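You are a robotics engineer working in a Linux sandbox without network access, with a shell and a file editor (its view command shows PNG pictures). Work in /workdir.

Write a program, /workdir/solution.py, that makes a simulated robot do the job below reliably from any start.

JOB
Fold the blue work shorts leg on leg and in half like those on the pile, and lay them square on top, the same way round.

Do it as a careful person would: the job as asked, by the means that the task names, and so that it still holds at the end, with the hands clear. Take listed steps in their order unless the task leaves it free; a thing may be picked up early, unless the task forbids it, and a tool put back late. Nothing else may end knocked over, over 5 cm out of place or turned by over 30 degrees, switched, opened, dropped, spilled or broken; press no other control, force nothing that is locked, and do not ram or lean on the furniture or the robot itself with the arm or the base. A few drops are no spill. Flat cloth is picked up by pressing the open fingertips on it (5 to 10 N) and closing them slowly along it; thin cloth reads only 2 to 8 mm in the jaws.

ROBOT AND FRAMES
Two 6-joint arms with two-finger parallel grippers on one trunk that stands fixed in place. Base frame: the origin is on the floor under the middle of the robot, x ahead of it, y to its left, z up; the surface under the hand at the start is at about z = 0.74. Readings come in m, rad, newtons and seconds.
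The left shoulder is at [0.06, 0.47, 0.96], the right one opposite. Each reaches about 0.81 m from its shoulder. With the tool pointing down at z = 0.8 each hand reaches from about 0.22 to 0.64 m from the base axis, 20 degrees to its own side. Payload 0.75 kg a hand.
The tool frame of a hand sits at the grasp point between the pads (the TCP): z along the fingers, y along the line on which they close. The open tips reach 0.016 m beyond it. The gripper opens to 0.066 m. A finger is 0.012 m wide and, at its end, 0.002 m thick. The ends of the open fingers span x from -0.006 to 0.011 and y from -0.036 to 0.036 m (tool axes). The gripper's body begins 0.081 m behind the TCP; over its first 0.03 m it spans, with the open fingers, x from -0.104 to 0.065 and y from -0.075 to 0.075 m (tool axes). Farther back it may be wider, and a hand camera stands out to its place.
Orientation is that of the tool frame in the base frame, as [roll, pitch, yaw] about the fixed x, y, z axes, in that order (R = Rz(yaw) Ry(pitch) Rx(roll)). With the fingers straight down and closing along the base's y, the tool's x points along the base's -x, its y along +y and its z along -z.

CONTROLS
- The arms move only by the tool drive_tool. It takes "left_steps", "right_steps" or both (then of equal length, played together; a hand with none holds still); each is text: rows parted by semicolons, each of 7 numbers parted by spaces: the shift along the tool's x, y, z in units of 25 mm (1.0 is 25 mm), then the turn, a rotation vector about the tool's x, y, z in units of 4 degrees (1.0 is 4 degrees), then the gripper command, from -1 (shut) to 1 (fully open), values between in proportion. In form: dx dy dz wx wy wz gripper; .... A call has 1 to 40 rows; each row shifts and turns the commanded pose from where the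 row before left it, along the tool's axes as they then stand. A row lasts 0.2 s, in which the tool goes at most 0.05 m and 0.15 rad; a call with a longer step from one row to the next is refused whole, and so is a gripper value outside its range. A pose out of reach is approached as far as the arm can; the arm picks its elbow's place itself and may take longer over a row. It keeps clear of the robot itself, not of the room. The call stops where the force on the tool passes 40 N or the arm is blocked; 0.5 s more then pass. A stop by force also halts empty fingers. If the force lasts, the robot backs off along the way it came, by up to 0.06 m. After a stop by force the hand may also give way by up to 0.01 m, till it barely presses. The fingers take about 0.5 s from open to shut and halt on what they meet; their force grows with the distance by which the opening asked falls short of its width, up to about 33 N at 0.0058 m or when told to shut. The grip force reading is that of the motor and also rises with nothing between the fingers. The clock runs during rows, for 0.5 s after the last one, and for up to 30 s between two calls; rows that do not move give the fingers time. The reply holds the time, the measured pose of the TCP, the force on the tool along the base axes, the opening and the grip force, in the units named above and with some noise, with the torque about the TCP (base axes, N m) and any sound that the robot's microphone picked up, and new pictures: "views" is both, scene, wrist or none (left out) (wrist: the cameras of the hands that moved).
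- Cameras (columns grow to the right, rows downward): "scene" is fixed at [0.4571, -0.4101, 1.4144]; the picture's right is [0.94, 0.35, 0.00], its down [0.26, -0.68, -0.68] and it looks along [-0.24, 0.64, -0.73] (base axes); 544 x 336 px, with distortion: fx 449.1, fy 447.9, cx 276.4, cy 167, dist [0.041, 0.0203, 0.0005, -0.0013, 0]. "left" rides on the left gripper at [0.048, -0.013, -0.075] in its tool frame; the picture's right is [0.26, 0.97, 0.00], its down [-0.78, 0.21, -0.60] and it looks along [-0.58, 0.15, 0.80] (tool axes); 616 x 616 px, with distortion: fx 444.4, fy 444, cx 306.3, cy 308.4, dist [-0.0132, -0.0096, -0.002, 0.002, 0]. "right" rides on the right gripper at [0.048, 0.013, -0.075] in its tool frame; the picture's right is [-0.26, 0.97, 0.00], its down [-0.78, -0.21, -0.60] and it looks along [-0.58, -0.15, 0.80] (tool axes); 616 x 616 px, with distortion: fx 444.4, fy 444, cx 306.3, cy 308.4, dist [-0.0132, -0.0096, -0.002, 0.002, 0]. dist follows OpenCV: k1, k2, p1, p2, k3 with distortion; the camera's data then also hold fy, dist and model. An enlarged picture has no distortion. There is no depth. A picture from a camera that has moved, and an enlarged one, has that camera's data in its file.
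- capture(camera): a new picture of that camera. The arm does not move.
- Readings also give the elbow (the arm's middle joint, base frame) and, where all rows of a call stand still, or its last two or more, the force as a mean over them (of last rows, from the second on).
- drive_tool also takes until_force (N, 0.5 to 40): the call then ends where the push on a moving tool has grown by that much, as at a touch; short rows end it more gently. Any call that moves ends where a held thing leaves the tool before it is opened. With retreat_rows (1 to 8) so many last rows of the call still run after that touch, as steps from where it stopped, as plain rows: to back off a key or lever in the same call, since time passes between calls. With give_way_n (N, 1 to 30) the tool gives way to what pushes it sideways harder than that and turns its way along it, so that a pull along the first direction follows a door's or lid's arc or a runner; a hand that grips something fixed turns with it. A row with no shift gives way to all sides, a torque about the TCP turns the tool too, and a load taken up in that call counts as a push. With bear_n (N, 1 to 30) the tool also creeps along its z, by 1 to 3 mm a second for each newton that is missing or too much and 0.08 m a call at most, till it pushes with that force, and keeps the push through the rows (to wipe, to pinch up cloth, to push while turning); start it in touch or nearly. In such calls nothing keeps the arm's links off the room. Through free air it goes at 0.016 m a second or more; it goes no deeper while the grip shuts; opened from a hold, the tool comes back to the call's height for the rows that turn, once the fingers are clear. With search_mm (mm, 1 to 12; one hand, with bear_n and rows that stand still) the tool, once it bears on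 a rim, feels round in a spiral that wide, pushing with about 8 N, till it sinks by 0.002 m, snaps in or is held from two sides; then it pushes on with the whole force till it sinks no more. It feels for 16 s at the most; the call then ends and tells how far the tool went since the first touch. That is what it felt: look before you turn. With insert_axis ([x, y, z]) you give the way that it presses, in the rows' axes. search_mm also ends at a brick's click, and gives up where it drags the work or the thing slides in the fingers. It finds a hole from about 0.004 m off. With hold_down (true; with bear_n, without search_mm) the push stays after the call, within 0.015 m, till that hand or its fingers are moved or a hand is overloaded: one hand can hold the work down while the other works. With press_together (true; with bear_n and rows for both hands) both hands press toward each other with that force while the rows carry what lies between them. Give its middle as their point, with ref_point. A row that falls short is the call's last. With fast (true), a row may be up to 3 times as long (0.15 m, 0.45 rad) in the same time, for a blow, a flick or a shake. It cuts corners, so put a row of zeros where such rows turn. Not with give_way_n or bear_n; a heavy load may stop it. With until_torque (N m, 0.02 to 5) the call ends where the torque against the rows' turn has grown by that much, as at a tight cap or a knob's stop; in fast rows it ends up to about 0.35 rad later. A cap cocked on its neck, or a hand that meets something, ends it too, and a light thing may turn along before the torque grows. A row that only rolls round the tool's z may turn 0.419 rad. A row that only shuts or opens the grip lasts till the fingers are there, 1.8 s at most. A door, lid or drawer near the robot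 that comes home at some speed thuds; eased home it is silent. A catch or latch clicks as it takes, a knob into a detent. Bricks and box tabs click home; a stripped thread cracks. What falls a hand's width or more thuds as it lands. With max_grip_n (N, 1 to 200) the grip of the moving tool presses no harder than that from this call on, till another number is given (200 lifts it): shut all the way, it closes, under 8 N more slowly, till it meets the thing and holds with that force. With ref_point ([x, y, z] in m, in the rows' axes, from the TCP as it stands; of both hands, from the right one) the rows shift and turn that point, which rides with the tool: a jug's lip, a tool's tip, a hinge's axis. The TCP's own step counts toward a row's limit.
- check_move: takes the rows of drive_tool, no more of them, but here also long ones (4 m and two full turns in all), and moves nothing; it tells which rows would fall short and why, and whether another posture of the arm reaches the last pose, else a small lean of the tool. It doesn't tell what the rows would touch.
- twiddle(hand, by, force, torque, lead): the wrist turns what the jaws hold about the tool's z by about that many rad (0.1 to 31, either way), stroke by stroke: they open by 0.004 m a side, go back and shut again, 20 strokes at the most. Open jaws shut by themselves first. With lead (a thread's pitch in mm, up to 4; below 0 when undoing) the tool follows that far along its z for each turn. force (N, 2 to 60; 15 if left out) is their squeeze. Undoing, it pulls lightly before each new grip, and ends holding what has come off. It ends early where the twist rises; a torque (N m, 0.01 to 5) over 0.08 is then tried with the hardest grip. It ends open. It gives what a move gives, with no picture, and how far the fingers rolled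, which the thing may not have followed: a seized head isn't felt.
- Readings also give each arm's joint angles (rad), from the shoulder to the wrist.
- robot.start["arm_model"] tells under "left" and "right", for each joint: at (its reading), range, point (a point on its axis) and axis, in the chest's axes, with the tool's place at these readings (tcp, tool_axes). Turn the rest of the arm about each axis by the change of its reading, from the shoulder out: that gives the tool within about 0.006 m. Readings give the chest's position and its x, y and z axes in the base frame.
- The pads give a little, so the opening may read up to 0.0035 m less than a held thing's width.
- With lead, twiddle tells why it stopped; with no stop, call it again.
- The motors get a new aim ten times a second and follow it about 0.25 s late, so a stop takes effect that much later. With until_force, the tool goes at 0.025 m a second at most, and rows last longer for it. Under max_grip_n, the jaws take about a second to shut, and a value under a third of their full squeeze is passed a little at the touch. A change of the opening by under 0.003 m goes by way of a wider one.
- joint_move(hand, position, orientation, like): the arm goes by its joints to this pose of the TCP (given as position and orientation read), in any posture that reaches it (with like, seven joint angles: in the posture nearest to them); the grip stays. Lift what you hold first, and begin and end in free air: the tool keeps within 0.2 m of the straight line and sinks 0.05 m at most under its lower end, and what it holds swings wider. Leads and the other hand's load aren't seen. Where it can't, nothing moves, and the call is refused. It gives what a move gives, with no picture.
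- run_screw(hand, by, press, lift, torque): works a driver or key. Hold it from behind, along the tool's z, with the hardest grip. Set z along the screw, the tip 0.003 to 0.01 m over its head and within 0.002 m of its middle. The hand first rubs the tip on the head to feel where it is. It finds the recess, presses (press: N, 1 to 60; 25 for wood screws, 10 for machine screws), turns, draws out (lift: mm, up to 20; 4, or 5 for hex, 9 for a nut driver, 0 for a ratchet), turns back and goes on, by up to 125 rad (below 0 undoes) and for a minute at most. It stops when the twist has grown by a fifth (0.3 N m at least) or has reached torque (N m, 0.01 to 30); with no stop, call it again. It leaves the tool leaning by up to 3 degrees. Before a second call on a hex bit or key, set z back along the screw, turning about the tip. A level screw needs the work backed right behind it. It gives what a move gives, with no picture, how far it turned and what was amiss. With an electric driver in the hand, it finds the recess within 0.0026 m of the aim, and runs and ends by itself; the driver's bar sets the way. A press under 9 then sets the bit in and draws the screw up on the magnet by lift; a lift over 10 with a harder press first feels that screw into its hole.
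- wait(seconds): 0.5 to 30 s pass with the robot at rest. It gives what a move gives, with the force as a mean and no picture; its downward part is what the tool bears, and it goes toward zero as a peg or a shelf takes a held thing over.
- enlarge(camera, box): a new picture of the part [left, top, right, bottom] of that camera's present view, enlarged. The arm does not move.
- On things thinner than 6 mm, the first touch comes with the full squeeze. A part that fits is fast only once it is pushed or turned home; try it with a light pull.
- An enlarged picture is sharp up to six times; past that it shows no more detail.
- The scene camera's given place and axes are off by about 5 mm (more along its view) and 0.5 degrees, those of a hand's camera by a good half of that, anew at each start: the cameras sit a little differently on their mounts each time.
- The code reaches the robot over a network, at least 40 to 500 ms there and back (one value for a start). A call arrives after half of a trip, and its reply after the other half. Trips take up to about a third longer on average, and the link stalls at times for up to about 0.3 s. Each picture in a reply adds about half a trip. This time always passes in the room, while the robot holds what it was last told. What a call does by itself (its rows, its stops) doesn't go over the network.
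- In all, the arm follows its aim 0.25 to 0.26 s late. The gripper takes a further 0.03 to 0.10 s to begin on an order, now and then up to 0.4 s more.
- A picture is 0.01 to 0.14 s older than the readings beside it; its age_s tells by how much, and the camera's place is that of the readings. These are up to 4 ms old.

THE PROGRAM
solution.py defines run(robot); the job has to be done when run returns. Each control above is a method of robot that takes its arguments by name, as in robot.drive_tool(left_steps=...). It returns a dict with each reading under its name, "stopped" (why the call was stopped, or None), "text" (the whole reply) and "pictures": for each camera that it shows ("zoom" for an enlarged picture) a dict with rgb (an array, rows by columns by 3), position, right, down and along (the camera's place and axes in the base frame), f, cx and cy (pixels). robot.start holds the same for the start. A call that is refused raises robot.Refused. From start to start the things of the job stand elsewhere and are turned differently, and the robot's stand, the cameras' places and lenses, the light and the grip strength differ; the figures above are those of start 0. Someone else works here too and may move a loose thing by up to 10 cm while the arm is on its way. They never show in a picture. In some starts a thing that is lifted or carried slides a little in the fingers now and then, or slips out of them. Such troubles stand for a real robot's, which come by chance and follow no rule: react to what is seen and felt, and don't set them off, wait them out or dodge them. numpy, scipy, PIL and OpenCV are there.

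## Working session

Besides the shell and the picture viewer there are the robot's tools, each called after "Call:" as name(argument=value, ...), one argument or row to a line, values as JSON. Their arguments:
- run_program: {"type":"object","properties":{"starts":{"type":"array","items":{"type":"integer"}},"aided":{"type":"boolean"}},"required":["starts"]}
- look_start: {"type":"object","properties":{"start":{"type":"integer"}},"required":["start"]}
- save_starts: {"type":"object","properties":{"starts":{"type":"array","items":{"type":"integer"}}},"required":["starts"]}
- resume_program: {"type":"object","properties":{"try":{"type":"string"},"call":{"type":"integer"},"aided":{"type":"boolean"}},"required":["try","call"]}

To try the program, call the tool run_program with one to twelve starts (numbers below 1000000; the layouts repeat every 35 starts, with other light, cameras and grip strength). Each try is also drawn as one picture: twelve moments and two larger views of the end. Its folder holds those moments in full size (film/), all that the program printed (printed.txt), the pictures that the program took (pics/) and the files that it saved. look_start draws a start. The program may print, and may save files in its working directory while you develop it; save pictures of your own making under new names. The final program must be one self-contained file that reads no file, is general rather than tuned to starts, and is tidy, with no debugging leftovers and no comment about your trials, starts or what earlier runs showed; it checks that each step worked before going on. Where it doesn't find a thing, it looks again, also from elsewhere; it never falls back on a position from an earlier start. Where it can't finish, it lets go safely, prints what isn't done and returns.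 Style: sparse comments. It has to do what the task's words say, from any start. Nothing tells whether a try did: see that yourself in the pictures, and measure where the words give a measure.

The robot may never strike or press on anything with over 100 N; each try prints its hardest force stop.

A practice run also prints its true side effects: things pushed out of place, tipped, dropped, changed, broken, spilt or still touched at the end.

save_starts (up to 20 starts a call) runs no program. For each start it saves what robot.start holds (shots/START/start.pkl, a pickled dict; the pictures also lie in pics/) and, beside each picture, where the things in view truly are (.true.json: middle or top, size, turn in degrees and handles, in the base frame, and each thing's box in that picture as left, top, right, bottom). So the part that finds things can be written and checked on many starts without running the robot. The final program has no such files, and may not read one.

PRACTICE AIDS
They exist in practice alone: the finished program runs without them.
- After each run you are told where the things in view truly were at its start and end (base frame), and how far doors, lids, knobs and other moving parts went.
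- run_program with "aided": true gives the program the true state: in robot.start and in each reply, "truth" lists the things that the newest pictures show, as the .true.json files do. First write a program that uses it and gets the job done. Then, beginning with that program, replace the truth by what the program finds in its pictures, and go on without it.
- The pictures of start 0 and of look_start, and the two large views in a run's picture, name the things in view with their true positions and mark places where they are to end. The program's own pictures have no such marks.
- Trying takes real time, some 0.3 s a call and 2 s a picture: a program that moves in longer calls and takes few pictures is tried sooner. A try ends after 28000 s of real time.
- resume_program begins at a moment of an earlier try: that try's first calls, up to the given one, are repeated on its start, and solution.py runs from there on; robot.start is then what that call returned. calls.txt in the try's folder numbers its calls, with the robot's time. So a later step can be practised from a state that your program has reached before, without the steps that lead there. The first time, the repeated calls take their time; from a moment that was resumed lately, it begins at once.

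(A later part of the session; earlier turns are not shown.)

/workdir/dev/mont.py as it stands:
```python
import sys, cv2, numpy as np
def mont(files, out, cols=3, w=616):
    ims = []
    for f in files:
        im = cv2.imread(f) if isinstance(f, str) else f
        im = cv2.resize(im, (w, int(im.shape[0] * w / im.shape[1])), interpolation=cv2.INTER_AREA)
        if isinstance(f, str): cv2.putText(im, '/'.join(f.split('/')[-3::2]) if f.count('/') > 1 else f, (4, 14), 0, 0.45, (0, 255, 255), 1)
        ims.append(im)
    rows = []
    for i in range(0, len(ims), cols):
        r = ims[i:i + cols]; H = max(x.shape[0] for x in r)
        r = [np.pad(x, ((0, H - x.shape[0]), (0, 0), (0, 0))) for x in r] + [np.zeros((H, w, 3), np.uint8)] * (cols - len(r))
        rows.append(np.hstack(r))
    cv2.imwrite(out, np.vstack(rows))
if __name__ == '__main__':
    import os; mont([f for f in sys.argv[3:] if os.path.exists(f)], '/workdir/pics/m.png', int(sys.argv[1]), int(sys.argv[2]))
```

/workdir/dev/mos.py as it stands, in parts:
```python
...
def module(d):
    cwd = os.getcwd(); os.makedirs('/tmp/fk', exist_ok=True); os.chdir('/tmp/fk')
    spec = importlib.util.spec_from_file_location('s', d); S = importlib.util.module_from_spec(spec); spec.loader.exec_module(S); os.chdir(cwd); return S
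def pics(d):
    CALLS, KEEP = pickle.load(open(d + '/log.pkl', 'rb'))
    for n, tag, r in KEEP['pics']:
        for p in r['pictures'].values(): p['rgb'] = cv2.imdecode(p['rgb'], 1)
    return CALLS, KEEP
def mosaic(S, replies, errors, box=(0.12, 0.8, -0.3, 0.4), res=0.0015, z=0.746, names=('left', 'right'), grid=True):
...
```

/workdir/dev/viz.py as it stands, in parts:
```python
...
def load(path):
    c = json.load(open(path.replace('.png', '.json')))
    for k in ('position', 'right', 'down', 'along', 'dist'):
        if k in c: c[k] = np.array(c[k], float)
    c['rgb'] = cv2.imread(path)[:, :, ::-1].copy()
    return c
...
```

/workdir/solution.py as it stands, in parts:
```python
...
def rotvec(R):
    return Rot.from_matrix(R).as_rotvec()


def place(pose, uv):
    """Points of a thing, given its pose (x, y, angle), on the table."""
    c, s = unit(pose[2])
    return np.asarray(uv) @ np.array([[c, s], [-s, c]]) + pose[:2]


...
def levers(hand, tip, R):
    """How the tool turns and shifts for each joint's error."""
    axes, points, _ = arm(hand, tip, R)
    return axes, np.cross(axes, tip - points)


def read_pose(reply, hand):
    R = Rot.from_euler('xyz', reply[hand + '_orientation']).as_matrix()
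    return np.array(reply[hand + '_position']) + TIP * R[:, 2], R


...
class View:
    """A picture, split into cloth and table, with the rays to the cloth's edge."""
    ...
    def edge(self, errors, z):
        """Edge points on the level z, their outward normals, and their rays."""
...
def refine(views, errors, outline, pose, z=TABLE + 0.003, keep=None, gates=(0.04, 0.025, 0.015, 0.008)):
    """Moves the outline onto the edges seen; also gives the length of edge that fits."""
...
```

View /workdir/pics/m.png

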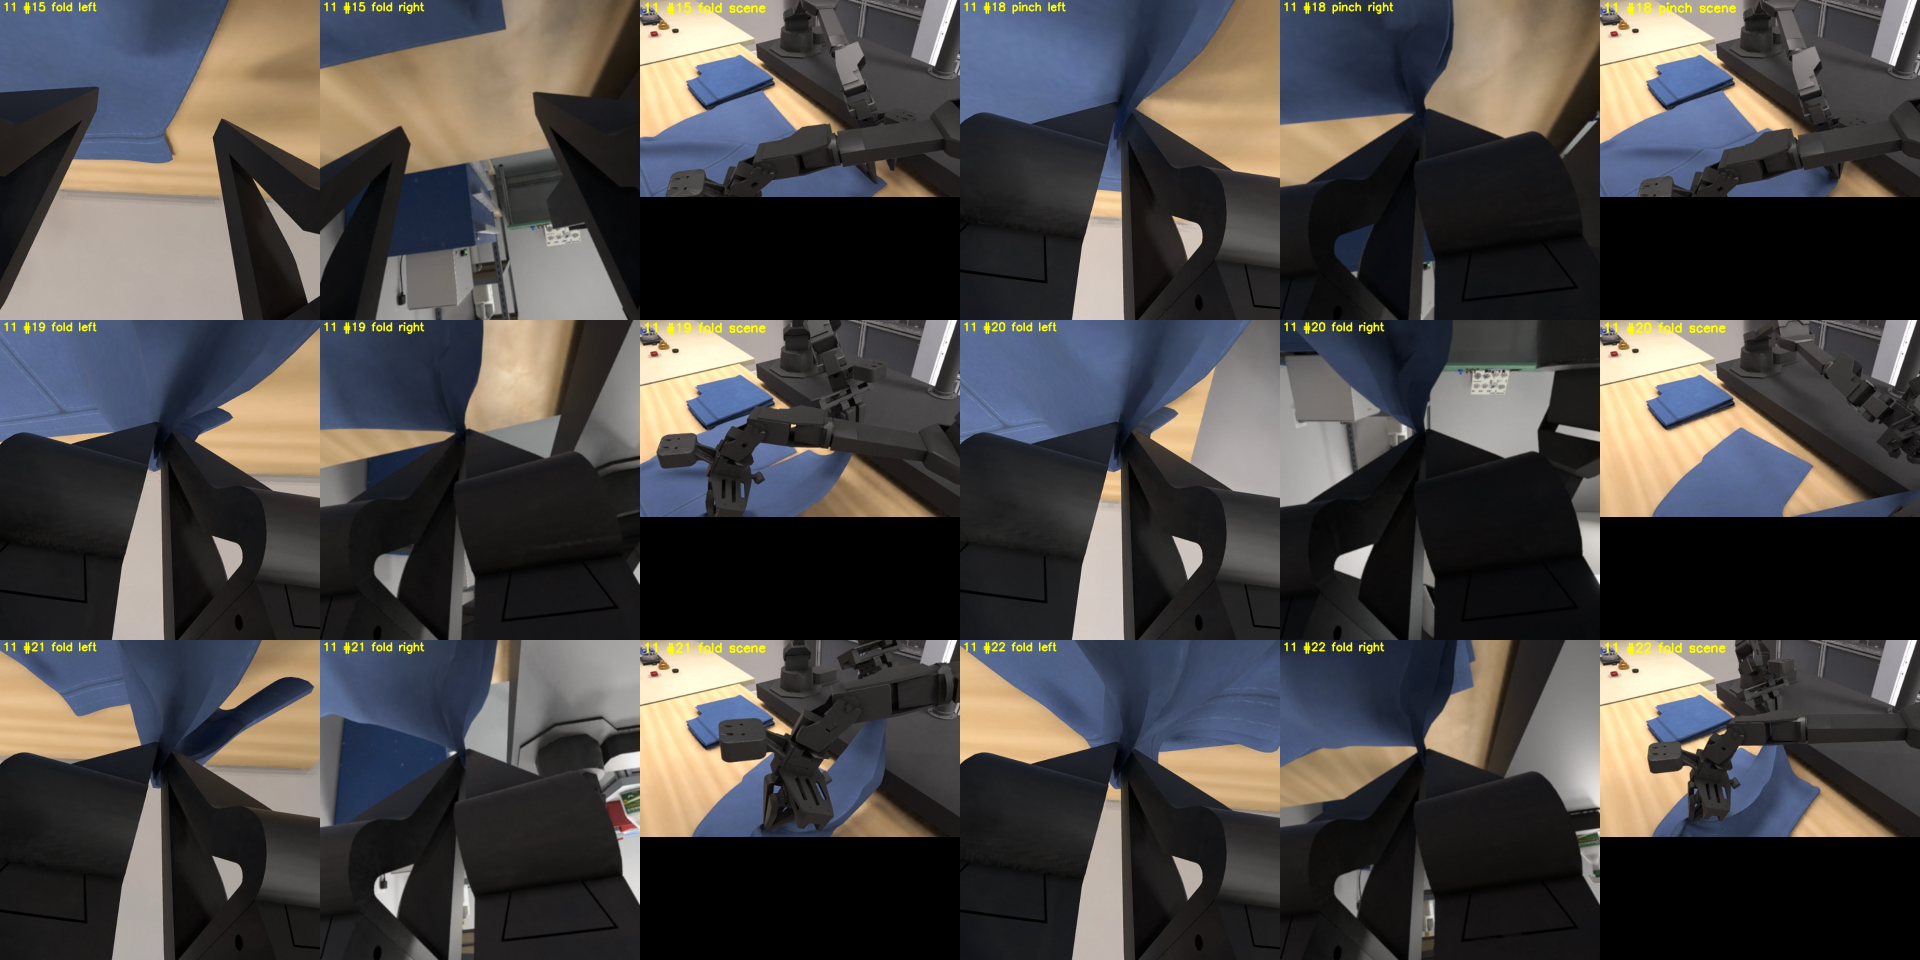

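```bash
cd /workdir; ls runs/008_start0 runs/008_start0/pics | head -50; cat dev/e5.py | head -50; python3 - <<'E'
import json,glob
for n in range(35):
    T={}
    for f in glob.glob(f'/workdir/shots/{n}/pics/*.true.json'):
        for t in json.load(open(f))['things']:
            if 'folded' in t['name']: T[tuple(t['centre'])]=t
    if T and n<12: print(n,[{k:v for k,v in t.items() if k not in('box','name')} for t in T.values()])
E
```

```text
runs/008_start0:
calls.txt
film
film.png
log.pkl
pics
printed.txt
solution.py

runs/008_start0/pics:
000_left.json
000_left.png
000_right.json
000_right.png
000_scene.json
000_scene.png
001_left.json
001_left.png
001_right.json
001_right.png
002_left.json
002_left.png
002_right.json
002_right.png
003_left.json
003_left.png
003_right.json
003_right.png
005_left.json
005_left.png
005_right.json
005_right.png
006_left.json
006_left.png
006_right.json
006_right.png
008_left.json
008_left.png
008_right.json
008_right.png
009_left.json
009_left.png
009_right.json
009_right.png
010_left.json
010_left.png
010_right.json
010_right.png
012_left.json
012_left.png
def run(robot):
    b = B(robot); t0 = time.time(); me = which(robot); b.truth(robot.start); b.note(robot.start, 'start')
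    b.truth = lambda rep: None
    try: exp(b, me)
    finally:
        print('real', time.time() - t0)
        for _, rep, _ in b.log:
            for p in rep.get('pictures', {}).values(): p['rgb'] = cv2.imencode('.png', p['rgb'])[1]
        b.save()
def exp(b, me):
    xc, yc = (b.C[0][0] + b.C[1][0]) / 2, (b.C[0][1] + b.C[3][1]) / 2
    poses = [(0.36, 0.2, 1.08, -0.7, -0.25), (0.33, 0.3, 1.05, -1.4, 0.0), (0.3, 0.15, 1.0, 0.0, -0.1), (0.5, 0.15, 1.02, 0.0, -0.35), (0.6, 0.2, 0.98, -1.2, 0.0), (0.6, 0.2, 0.95, -2.0, 0.1),
             (0.45, 0.2, 0.92, -1.57, 0.0), (0.28, 0.28, 0.92, -0.8, 0.1), (0.3, 0.14, 0.92, -0.5, 0.3), (0.35, 0.12, 0.95, 0.5, -0.1), (0.5, 0.18, 0.9, -0.5, -0.1)]
    for x, y, z, a, t in poses:
        g = {}
        for h, s in (('left', 1), ('right', -1)):
            p = [x, s * y, z]; g[h] = [(p, lean(h, p, ori(s * a, t), 0.1))]
        b.go(g, step=0.048, views='wrist', tag='cal', hold=1)
    rng = np.random.default_rng(me)
    for k, (u, v, a) in enumerate([(-0.12, 0.2, -1.57), (0.13, 0.15, -1.2), (-0.05, 0.2, -0.8), (0.1, 0.16, -0.4), (-0.1, 0.2, -1.2)]):
        force = (7, 10, 14)[(k + me) % 3]; spots = {}
        for h, s in (('left', 1), ('right', -1)):
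            xy = (xc + u, yc + s * v); R = pinch_ori(h, xy, s * a, rng.choice([0, 0.3]))
            spots[h] = (xy, R)
        z = TABLE
        b.go({h: [([*xy, z + 0.12], R)] for h, (xy, R) in spots.items()}, grips={h: 1 for h in spots}, step=0.048, views='wrist', tag='cal')
        b.go({h: [([*xy, z + 0.012], R), ([*xy, z - 0.002], R)] for h, (xy, R) in spots.items()}, step=0.04, tag='hover')
        print('TORQUE free', b.last['left_torque'], b.last['right_torque'])
        b.play({h: [b.cmd[h]] * 2 for h in spots}, tag='press', bear_n=force, views='wrist'); b.show('press')
        print('TORQUE press', b.last['left_torque'], b.last['right_torque'])
        G = list(np.linspace(1, -1, 9)[1:]) + [-1]
        b.play({h: [b.cmd[h]] * len(G) for h in spots}, {h: G for h in spots}, tag='pinch', bear_n=force); b.show('pinch')
        print('RESULT', me, k, force, b.last['left_width'], b.last['right_width'])
        b.play({h: [b.cmd[h]] * 2 for h in spots}, {h: [0.5] * 2 for h in spots}, tag='open')
        b.go({h: [(b.tip(h) + [0, 0, 0.1], R)] for h, (xy, R) in spots.items()}, step=0.045, tag='up', grips={h: 1 for h in spots})
        for h in spots:
            p, R = b.cmd[h]; d = (b.pose(h)[0][2] + 0.008 - p[2]) / R[2, 2]
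            b.cmd[h] = (p + d * R[:, 2], R); print('   crept', h, round(d, 4))
1 [{'centre': [0.427, -0.535, 0.764], 'size': [0.317, 0.278, 0.016], 'yaw': -100.0, 'tilt': 0, 'foot_top_z': [0.756, 0.772]}, {'centre': [0.412, -0.525, 0.748], 'size': [0.317, 0.278, 0.016], 'yaw': -103.0, 'tilt': 0, 'foot_top_z': [0.737, 0.758]}]
5 [{'centre': [0.387, -0.465, 0.764], 'size': [0.317, 0.278, 0.016], 'yaw': -92.0, 'tilt': 0, 'foot_top_z': [0.756, 0.772]}, {'centre': [0.367, -0.464, 0.748], 'size': [0.317, 0.278, 0.016], 'yaw': -94.0, 'tilt': 0, 'foot_top_z': [0.737, 0.758]}]
7 [{'centre': [0.431, -0.457, 0.764], 'size': [0.317, 0.278, 0.016], 'yaw': -88.0, 'tilt': 0, 'foot_top_z': [0.756, 0.772]}, {'centre': [0.411, -0.459, 0.748], 'size': [0.317, 0.278, 0.016], 'yaw': -91.0, 'tilt': 0, 'foot_top_z': [0.737, 0.758]}]
8 [{'centre': [0.398, -0.564, 0.764], 'size': [0.317, 0.278, 0.016], 'yaw': -84.0, 'tilt': 0, 'foot_top_z': [0.756, 0.772]}]
11 [{'centre': [0.35, -0.556, 0.764], 'size': [0.317, 0.278, 0.016], 'yaw': -87.0, 'tilt': 0, 'foot_top_z': [0.756, 0.772]}, {'centre': [0.33, -0.558, 0.748], 'size': [0.317, 0.278, 0.016], 'yaw': -90.0, 'tilt': 0, 'foot_top_z': [0.737, 0.758]}]
```

```bash
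cd /workdir; python3 - <<'E'
import pickle
C,K=pickle.load(open('runs/012_start10/log.pkl','rb'))
for i in (7,16,18): print(i+1,C[i][0],C[i][1]['text'],'\n',[k for k in C[i][1]],'\n')
C,K=pickle.load(open('runs/012_start28/log.pkl','rb'))
print(C[21][1]['text'])
E
```

```text
8 pinch time_s: 22.8
left_position: [0.2975, 0.1628, 0.9396]
left_orientation: [-3.131, 0.31, 2.641]
left_force: [-0.5, 0.8, 2.3]
left_torque: [0.07, 0.04, 0.03]
left_width: 0.066
left_grip_force: 0.1
left_joint angles: [0.981, 0.007, 0.0, 2.011, -0.175, 0.85, 0.574]
left_elbow: [0.0931, 0.4191, 1.26]
right_position: [0.5595, -0.2079, 0.7579]
right_orientation: [-3.131, 0.01, -2.646]
right_force: [-7.2, -5.9, 14.2]
right_torque: [0.07, -0.06, -0.03]
right_width: 0.0031
right_grip_force: 32.0
right_joint angles: [0.487, 1.0, 0.0, 0.96, -0.01, 1.171, -0.005]
right_elbow: [0.3137, -0.335, 1.072]
right joints allow a turn about the tool's z of: [2.967, -2.967]
chest position: [-0.0002, 0.0001, 0.9599]
chest axes: [[1.0, 0.0, 0.0003], [0.0, 1.0, 0.0], [-0.0003, 0.0, 1.0]] 
 ['stopped', 'text', 'time_s', 'left_position', 'left_orientation', 'left_force', 'left_torque', 'left_width', 'left_grip_force', 'left_joint angles', 'left_elbow', 'right_position', 'right_orientation', 'right_force', 'right_torque', 'right_width', 'right_grip_force', 'right_joint angles', 'right_elbow', "right joints allow a turn about the tool's z of", 'chest position', 'chest axes', 'truth'] 

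17 pinch time_s: 41.7
left_position: [0.5948, 0.0881, 0.7592]
left_orientation: [3.139, 0.325, 2.705]
left_force: [2.9, -1.8, 12.9]
left_torque: [-0.19, 0.35, -0.08]
left_width: 0.04
left_grip_force: 0.1
left_joint angles: [0.641, 1.206, 0.0, 0.576, -0.079, 1.045, 0.232]
left_elbow: [0.3044, 0.2876, 1.0111]
left hand out of reach, approached as far as the arm can: row 5 (row 5: joint 2 at its end (1 is at the shoulder); short by 0.001 m and 0.0 rad)
right_position: [0.266, 0.1558, 0.7567]
right_orientation: [-3.129, 0.587, -1.506]
right_force: [-2.9, -8.4, 4.7]
right_torque: [0.08, -0.09, -0.06]
right_width: 0.0441
right_grip_force: 0.1
right_joint angles: [1.182, 1.045, 0.0, 0.997, 0.422, 0.6, -0.738]
right_elbow: [0.1672, -0.2005, 1.0628]
left joints allow a turn about the tool's z of: [3.142, -2.793]
right joints allow a turn about the tool's z of: [3.665, -1.396]
chest position: [-0.0003, 0.0001, 0.9599]
chest axes: [[1.0, 0.0, 0.0004], [0.0, 1.0, 0.0], [-0.0004, 0.0, 1.0]] 
 ['stopped', 'text', 'time_s', 'left_position', 'left_orientation', 'left_force', 'left_torque', 'left_width', 'left_grip_force', 'left_joint angles', 'left_elbow', 'left hand out of reach, approached as far as the arm can', 'right_position', 'right_orientation', 'right_force', 'right_torque', 'right_width', 'right_grip_force', 'right_joint angles', 'right_elbow', "left joints allow a turn about the tool's z of", "right joints allow a turn about the tool's z of", 'chest position', 'chest axes', 'truth'] 

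19 fold time_s: 46.6
left_position: [0.5706, 0.0475, 0.8695]
left_orientation: [-3.136, 0.344, 2.703]
left_force: [-6.0, 3.7, 0.4]
left_torque: [-0.11, -0.07, -0.02]
left_width: 0.0024
left_grip_force: 5.7
left_joint angles: [0.717, 1.178, 0.0, 0.267, -0.091, 1.365, 0.283]
left_elbow: [0.2852, 0.2754, 1.0222]
left hand out of reach, approached as far as the arm can: row 8 (row 8: the arm is stretched; short by 0.014 m and 0.017 rad)
right_position: [0.294, 0.0744, 0.9244]
right_orientation: [3.133, 0.555, -1.522]
right_force: [4.2, 8.1, -1.6]
right_torque: [0.16, -0.02, -0.11]
right_width: 0.0025
right_grip_force: 33.3
right_joint angles: [1.07, 0.576, 0.0, 1.281, 0.387, 0.84, -0.749]
right_elbow: [0.1632, -0.2836, 1.1788]
left joints allow a turn about the tool's z of: [3.316, -2.793]
right joints allow a turn about the tool's z of: [3.665, -2.269]
chest position: [-0.0, 0.0001, 0.9599]
chest axes: [[1.0, 0.0, 0.0], [0.0, 1.0, 0.0], [0.0, 0.0, 1.0]] 
 ['stopped', 'text', 'time_s', 'left_position', 'left_orientation', 'left_force', 'left_torque', 'left_width', 'left_grip_force', 'left_joint angles', 'left_elbow', 'left hand out of reach, approached as far as the arm can', 'right_position', 'right_orientation', 'right_force', 'right_torque', 'right_width', 'right_grip_force', 'right_joint angles', 'right_elbow', "left joints allow a turn about the tool's z of", "right joints allow a turn about the tool's z of", 'chest position', 'chest axes', 'truth'] 

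time_s: 55.4
left_position: [0.5342, 0.2708, 0.8896]
left_orientation: [-3.112, 0.595, 2.799]
left_force: [2.3, -1.6, -0.2]
left_torque: [0.04, 0.13, 0.0]
left_width: 0.0026
left_grip_force: 5.3
left_joint angles: [0.4, 0.333, 0.0, 1.836, -0.007, 0.379, 0.052]
left_elbow: [0.2027, 0.4091, 1.2245]
right_position: [0.2165, 0.2566, 0.8717]
right_orientation: [-2.913, 0.911, -1.297]
right_force: [0.1, -2.1, 0.4]
right_torque: [-0.13, 0.03, 0.1]
right_width: 0.002
right_grip_force: 4.6
right_joint angles: [1.304, 1.082, 0.0, 0.681, 0.429, 0.504, -0.71]
right_elbow: [0.1385, -0.1873, 1.0471]
left joints allow a turn about the tool's z of: [3.142, -2.967]
right joints allow a turn about the tool's z of: [3.665, -2.269]
chest position: [0.0, -0.0, 0.96]
chest axes: [[1.0, 0.0, 0.0], [0.0, 1.0, 0.0], [0.0, 0.0, 1.0]]
stops so far: 1, the hardest at 40 N
stopped in row 4 (right hand): the force on the tool passed its limit at 40 N (the readings are from after the stop); the commanded pose is now the measured one
```

```bash
cd /workdir; python3 - <<'E'
import pickle,numpy as np
s=pickle.load(open('shots/0/start.pkl','rb'))
m=s['arm_model']['left']
for k,v in m.items(): print(k,v)
E
for s in 31 20 11 26 24 12 21 17 7 28 10 3; do grep -E ' pinch r ' runs/012_start$s/log.txt | sed -n 2,3p | cut -c1-150; done
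```

```text
at [0.89308, 0.22532, 0.0, 1.3652, -0.00087, 1.56416, 0.89082]
range [[-3.05433, 3.05433], [-1.81514, 1.22173], [0.0, 0.0], [0.03491, 3.10669], [-3.05433, 3.05433], [-1.8326, 2.19911], [-3.05433, 3.05433]]
point [[0.06, 0.47, -0.0481], [0.06, 0.47, 0.0], [0.06, 0.47, 0.0], [0.1384, 0.3725, 0.2791], [0.2638, 0.2168, 0.2751], [0.3265, 0.1389, 0.2731], [0.3257, 0.14, 0.1684]]
axis [[0.0, 0.0, -1.0], [0.779, 0.627, 0.0], [0.0, 0.0, 0.0], [0.779, 0.627, 0.0], [-0.6269, 0.7789, 0.0198], [0.779, 0.627, 0.0008], [0.0077, -0.0108, 0.9999]]
slides [False, False, False, False, False, False, False]
tcp [0.325, 0.141, 0.0734]
tool_axes [[-1.0, 0.0016, 0.0069], [0.0016, 0.9999, 0.0108], [-0.0069, 0.0108, -0.9999]]
#8 [19.4] pinch r p=[ 0.496 -0.191  0.74 ] e=[ 6. -0.  5.] tilt=2 F=[-5.2, -6.9, 15.1] w=0.0043
#9 [20.4] pinch r p=[ 0.483 -0.193  0.768] e=[ -7.  -2. -27.] tilt=1 F=[6.8, 4.4, -3.0] w=0.004
#8 [22.7] pinch r p=[ 0.497 -0.132  0.74 ] e=[ 9. -5.  4.] tilt=2 F=[-6.4, -9.3, 15.3] w=0.0073
#9 [24.5] pinch r p=[ 0.48  -0.137  0.76 ] e=[ -8.  -9. -35.] tilt=2 F=[4.7, 4.9, -3.4] w=0.003
#8 [21.8] pinch r p=[ 0.582 -0.246  0.74 ] e=[11. -7.  5.] tilt=2 F=[8.9, -0.2, 15.7] w=0.0043
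#9 [23.0] pinch r p=[ 0.564 -0.244  0.763] e=[ -7.  -5. -32.] tilt=2 F=[2.5, 1.7, -2.2] w=0.0037
#8 [20.1] pinch r p=[ 0.583 -0.299  0.742] e=[12. -7.  7.] tilt=2 F=[9.4, -1.0, 14.9] w=0.0051
#9 [21.6] pinch r p=[ 0.563 -0.296  0.765] e=[ -8.  -3. -30.] tilt=2 F=[5.5, 2.0, -4.4] w=0.0027
#8 [21.3] pinch r p=[ 0.495 -0.136  0.741] e=[ 9. -5.  5.] tilt=2 F=[-5.4, -8.3, 15.7] w=0.0026
#9 [22.5] pinch r p=[ 0.481 -0.14   0.763] e=[ -5.  -9. -32.] tilt=1 F=[8.3, 6.3, -3.6] w=0.0026
#8 [20.2] pinch r p=[ 0.496 -0.196  0.741] e=[ 9. -4.  6.] tilt=2 F=[-5.2, -7.1, 14.1] w=0.0086
#9 [21.8] pinch r p=[ 0.482 -0.199  0.769] e=[ -5.  -7. -26.] tilt=2 F=[1.4, 1.6, -3.9] w=0.0032
#8 [23.1] pinch r p=[ 0.575 -0.208  0.74 ] e=[10. -6.  4.] tilt=2 F=[8.7, 0.5, 16.0] w=0.0061
#9 [24.9] pinch r p=[ 0.558 -0.206  0.762] e=[ -7.  -5. -33.] tilt=2 F=[11.0, 5.5, -2.9] w=0.003
#8 [19.3] pinch r p=[ 0.572 -0.203  0.74 ] e=[11. -7.  5.] tilt=2 F=[-2.5, -5.3, 16.4] w=0.0052
#9 [20.8] pinch r p=[ 0.556 -0.203  0.758] e=[ -4.  -8. -37.] tilt=2 F=[8.4, 4.0, -3.4] w=0.0028
#8 [19.8] pinch r p=[ 0.493 -0.198  0.74 ] e=[ 9. -1.  5.] tilt=2 F=[-4.4, -7.0, 13.9] w=0.0029
#9 [20.8] pinch r p=[ 0.48  -0.2    0.766] e=[ -5.  -4. -29.] tilt=1 F=[7.0, 3.5, -3.8] w=0.0029
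#8 [22.6] pinch r p=[ 0.565 -0.199  0.741] e=[ 9. -3.  6.] tilt=2 F=[-6.1, -6.9, 10.6] w=0.0032
#9 [23.9] pinch r p=[ 0.55  -0.2    0.763] e=[ -6.  -4. -32.] tilt=2 F=[7.7, 4.6, -3.3] w=0.0032
#8 [22.8] pinch r p=[ 0.563 -0.203  0.738] e=[11. -4.  3.] tilt=2 F=[-7.2, -5.9, 14.2] w=0.0031
#9 [24.0] pinch r p=[ 0.548 -0.205  0.759] e=[ -4.  -6. -36.] tilt=1 F=[7.8, 4.5, -3.3] w=0.0029
#8 [19.6] pinch r p=[ 0.562 -0.212  0.739] e=[ 9. -7.  4.] tilt=2 F=[3.9, -2.6, 13.8] w=0.0062
#9 [21.1] pinch r p=[ 0.545 -0.211  0.763] e=[ -8.  -5. -32.] tilt=2 F=[6.1, 2.8, -2.8] w=0.0024
```

```bash
cd /workdir; grep -n "def note" -A8 dev/base2.py; cat > /tmp/k.py <<'E'
import pickle,numpy as np,glob,sys
sys.path.insert(0,'/workdir/dev')
from mos import module
S=module('/workdir/solution.py')
np.set_printoptions(precision=3,suppress=True,linewidth=170)
L=pickle.load(open('/workdir/runs/008_start0/log.pkl','rb'))
print(type(L),len(L)); print(L[1][0], type(L[1][2]), L[1][2])
E
python3 /tmp/k.py
```

```text
50:    def note(s, rep, tag):
51-        s.last.update(rep); s.log.append((tag, {k: v for k, v in rep.items() if k != 'pictures'}, dict(s.cmd)))
52-        for t in rep.get('truth') or []:
53-            if 'corners' in t:
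54-                s.C = np.array(t['corners']); s.mid = np.array(t['centre'])
55-                if tag in ('look', 'end', 'away', 'pull'): say('   truth', t['centre'], s.C[:, :2].tolist(), t['top_z'])
56-    def play(s, paths, grips=None, tag='', **kw):
57-        n = len(next(iter(paths.values())))
58-        for i in range(0, n, 40):
<class 'list'> 42
cal <class 'dict'> {'left': (array([0.363, 0.197, 1.096]), array([[-0.741,  0.644, -0.189],
       [ 0.624,  0.765,  0.159],
       [ 0.247,  0.   , -0.969]])), 'right': (array([ 0.363, -0.197,  1.096]), array([[-0.741, -0.644, -0.189],
       [-0.624,  0.765, -0.159],
       [ 0.247,  0.   , -0.969]]))}
```

```bash
cd /workdir; cat > /tmp/k.py <<'E'
import pickle,numpy as np,glob,sys
sys.path.insert(0,'/workdir/dev')
from mos import module
S=module('/workdir/solution.py')
np.set_printoptions(precision=3,suppress=True,linewidth=170)
D=[];P=[]
for d in sorted(glob.glob('/workdir/runs/008_start*')):
    L=pickle.load(open(d+'/log.pkl','rb')); clean=True
    for i,(tag,r,cmd) in enumerate(L):
        if 'reach' in r['text'] or r.get('stopped'): clean=False
        for h in S.HANDS:
            tip,R=S.read_pose(r,h); pc,Rc=cmd[h]; tc=pc+0.016*Rc[:,2]
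            ax,sh=S.levers(h,tip,R); J=np.c_[sh,ax].T
            dq=np.linalg.solve(J,np.r_[tc-tip,S.rotvec(Rc@R.T)])
            F=np.array(r[h+'_force']);T=np.array(r[h+'_torque'])+np.cross(-0.016*R[:,2],F)
            tau=J.T@np.r_[F,T]
            if tag=='press': clean=False; 
            if clean and i>0: D.append((dq,tau,tag,d[-2:],h))
            if tag in('press','pinch'): P.append((dq,tau,J,R[:,2],tag,d[-2:],h,i))
dq=np.array([d[0] for d in D]);tau=np.array([d[1] for d in D])
print(len(D))
for j in range(6):
    A=np.c_[tau[:,j],np.ones(len(tau))]; c=np.linalg.lstsq(A,dq[:,j],rcond=None)[0]
    print(j,'K',-1/c[0],'off',c[1],'res',np.std(dq[:,j]-A@c),'sd dq',dq[:,j].std(),'sd tau',tau[:,j].std())
for d in D[:16]: print(d[2:],d[0]*1000,d[1])
for p in P[:12]: print(p[4:],p[0]*1000,p[1])
import cv2
im=np.full((300,1800,3),255,'u1')
for j in range(6):
    for d in D:
        cv2.circle(im,(int(150+300*j+d[1][j]/np.abs(tau[:,j]).max()*140),int(150-d[0][j]/np.abs(dq[:,j]).max()*140)),2,(255,0,0) if d[4]=='left' else (0,0,255),-1)
cv2.imwrite('/workdir/pics/m.png',im)
E
python3 /tmp/k.py
```

```text
260
0 K 373.3076097016215 off -0.00019332207585242366 res 0.0037277268968817093 sd dq 0.00384356466605748 sd tau 0.34960442496726535
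1 K -220.4990895068344 off -0.003993026270274464 res 0.018809290839424054 sd dq 0.019347358520360406 sd tau 0.9991032449769656
2 K 316.97265989338723 off 0.005222481481609293 res 0.014073219555902456 sd dq 0.01574263214705814 sd tau 2.236285544400621
3 K 394.76485744365664 off 1.9533787039293896e-05 res 0.00737896396304544 sd dq 0.0073843566217929105 sd tau 0.11138635150931119
4 K -817.886158542494 off -0.004048183409818744 res 0.008818751767201198 sd dq 0.009030369762016037 sd tau 1.58956239241441
5 K -587.3969358921299 off 0.00042458272827629594 res 0.007446208154952011 sd dq 0.007446345716639942 sd tau 0.026586735481970932
('cal', 't0', 'left') [ 0.323 10.145 -8.874  6.312  5.9   -0.222] [-0.177  0.751  1.989 -0.07   1.158 -0.006]
('cal', 't0', 'right') [ -1.927  15.38  -14.224  -2.343   7.929  -4.333] [-0.296  0.52   2.335 -0.114  1.564  0.053]
('cal', 't0', 'left') [ -5.493 -16.456   2.679   3.302   2.538  -2.106] [-0.051 -0.264 -1.842  0.006 -0.954 -0.001]
('cal', 't0', 'right') [  0.874 -13.275  -1.457  -0.532   3.662   0.445] [ 0.16  -0.257 -2.398  0.028 -1.32   0.001]
('cal', 't0', 'left') [-2.445 10.74  -6.531 -4.161 -2.936 -0.416] [-0.124  0.343  1.864  0.075  1.227  0.023]
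('cal', 't0', 'right') [-0.951 10.91  -6.651  6.905 -3.182 -0.869] [ 0.134  0.361  1.984 -0.063  1.399 -0.005]
('cal', 't0', 'left') [  3.994  25.349 -44.258  -1.031  20.662   3.511] [-0.363  0.886  2.334  0.129  2.291 -0.006]
('cal', 't0', 'right') [ -5.038   0.709  19.379  -0.807   0.908 -11.754] [-0.33   0.229  0.595 -0.213  0.589  0.027]
('cal', 't0', 'left') [ -1.116 -61.374  77.064   8.309 -39.345   6.268] [ 0.334 -0.788 -1.973  0.072 -2.326 -0.007]
('cal', 't0', 'right') [  2.594  -3.976   2.043 -10.196 -10.491  -1.949] [-0.202  1.022  2.144 -0.011  2.273  0.035]
('cal', 't0', 'left') [  0.367 -12.426  -3.41    4.806   5.444   0.35 ] [ 0.147 -1.505 -2.183 -0.004 -1.778  0.002]
('cal', 't0', 'right') [-2.323  3.747  4.979 -1.976 -1.51  -6.719] [ 0.284 -0.55   0.688  0.055  1.275  0.036]
('cal', 't0', 'left') [ -5.105 -30.17   10.151   8.124  -4.31   -9.623] [ 0.252 -0.437 -2.59   0.033 -1.739 -0.01 ]
('cal', 't0', 'right') [  0.114 -40.815  22.805  -3.032 -11.012   3.253] [-0.327 -0.408 -2.895 -0.103 -2.007 -0.021]
('cal', 't0', 'left') [ -6.008 -15.917   8.816   4.045  -1.347  -9.76 ] [ 0.056  0.142 -1.623 -0.034 -0.991 -0.007]
('cal', 't0', 'right') [ -3.748 -20.172   5.648  -4.85    1.077  -0.439] [ 0.071 -0.221 -2.141  0.103 -1.104 -0.003]
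('press', 't0', 'left', 14) [-0.42  19.069 10.212 -8.256 -4.08   6.636] [-0.199 -2.876 -0.488 -0.027  0.343  0.042]
('press', 't0', 'right', 14) [-1.49  13.155 14.135 -2.471 -6.403 -1.223] [-0.062 -2.909 -0.549  0.086  0.703  0.022]
('pinch', 't0', 'left', 15) [-0.82  15.926 14.051 -2.857 -0.422  4.284] [ 0.043 -1.276 -0.648 -0.051 -0.023  0.001]
('pinch', 't0', 'right', 15) [ -5.784   8.99   14.064 -17.853   2.28   12.928] [-0.395 -0.914 -0.725 -0.006 -0.234 -0.011]
('press', 't0', 'left', 20) [  5.654 -15.369  61.849  -0.447  -7.779  10.243] [ 0.257 -2.962  0.616  0.209  1.582  0.045]
('press', 't0', 'right', 20) [ -1.646 -17.526  47.81   -9.451  -8.39   -3.675] [ 0.147 -1.205  1.099  0.051  1.833 -0.021]
('pinch', 't0', 'left', 21) [  9.157 -38.691 102.706   7.099  -5.409  16.256] [ 0.556 -8.474 -4.351 -0.255 -0.478  0.032]
('pinch', 't0', 'right', 21) [ -6.096 -25.915  61.686 -12.262  12.918  -2.499] [ 0.293 -6.455 -2.474  0.125  0.702  0.02 ]
('press', 't0', 'left', 26) [ 1.59   2.432 21.164 -2.315 14.541  7.77 ] [-0.062 -1.35  -0.285 -0.148  0.337 -0.073]
('press', 't0', 'right', 26) [-1.823 12.052 14.156 -6.383  8.539  7.569] [-0.466 -1.431 -1.427 -0.213 -0.377 -0.041]
('pinch', 't0', 'left', 27) [ 5.103 -4.453 27.019 -0.964 31.55   5.327] [-0.531 -6.006 -1.962 -0.085  0.547  0.042]
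('pinch', 't0', 'right', 27) [-5.268 -0.933 16.789 -2.503 40.238 -3.827] [-0.129 -6.05  -1.887 -0.024  0.509  0.01 ]
```

```bash
cd /workdir; cat > /tmp/sv.py <<'E'
import sys; sys.path.insert(0,'/workdir/dev')
from mos import *
S=module('/workdir/solution.py'); np.set_printoptions(precision=3,suppress=True)
box=(0.12,0.8,-0.3,0.4); res=0.0015; ims=[]
px=lambda P: np.round(np.c_[(box[3]-P[:,1])/res,(box[1]-P[:,0])/res]).astype('i4')
for s in (10,11,17,21,28):
    C,K=pics(f'/workdir/runs/012_start{s}'); P=K['pics']; E=K['errors']
    for sel in ([P[-5][2]],[P[-4][2]],[P[-2][2],P[-1][2]]):
        V=[S.View(n,r) for r in sel for n in r['pictures'] if n!='scene']
        pose,n=S.refine(V,E,S.STRIP,[0.44,0.11,0.25],keep=lambda uv:uv[:,1]<-0.06,gates=(0.05,0.03,0.015,0.008)); print(s,pose,n)
        im=mosaic(S,sel,E,box); cv2.polylines(im,[px(S.place(pose,S.STRIP))],True,(0,255,255),1)
        for v in V:
            for p in px(v.edge(E,0.743)[0]): cv2.circle(im,tuple(map(int,p)),1,(0,0,255),-1)
        ims.append(im)
mont([ims[3*i+j] for j in range(3) for i in range(5)],'/workdir/pics/m.png',5,390)
E
python3 /tmp/sv.py
```

```text
10 [0.444 0.103 0.238] 0.34
10 [0.435 0.1   0.273] 0.28
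10 [0.435 0.101 0.298] 1.0
11 [0.443 0.112 0.164] 0.26
11 [0.439 0.111 0.172] 0.34
11 [0.432 0.105 0.243] 1.08
17 [0.44 0.11 0.25] 0.0
17 [0.421 0.113 0.281] 0.3
17 [0.424 0.111 0.278] 1.1400000000000001
21 [0.432 0.108 0.258] 0.18
21 [0.439 0.113 0.188] 0.36
21 [0.429 0.103 0.263] 1.08
28 [0.43  0.107 0.294] 0.16
28 [0.437 0.104 0.242] 0.32
28 [0.434 0.101 0.286] 1.12
```

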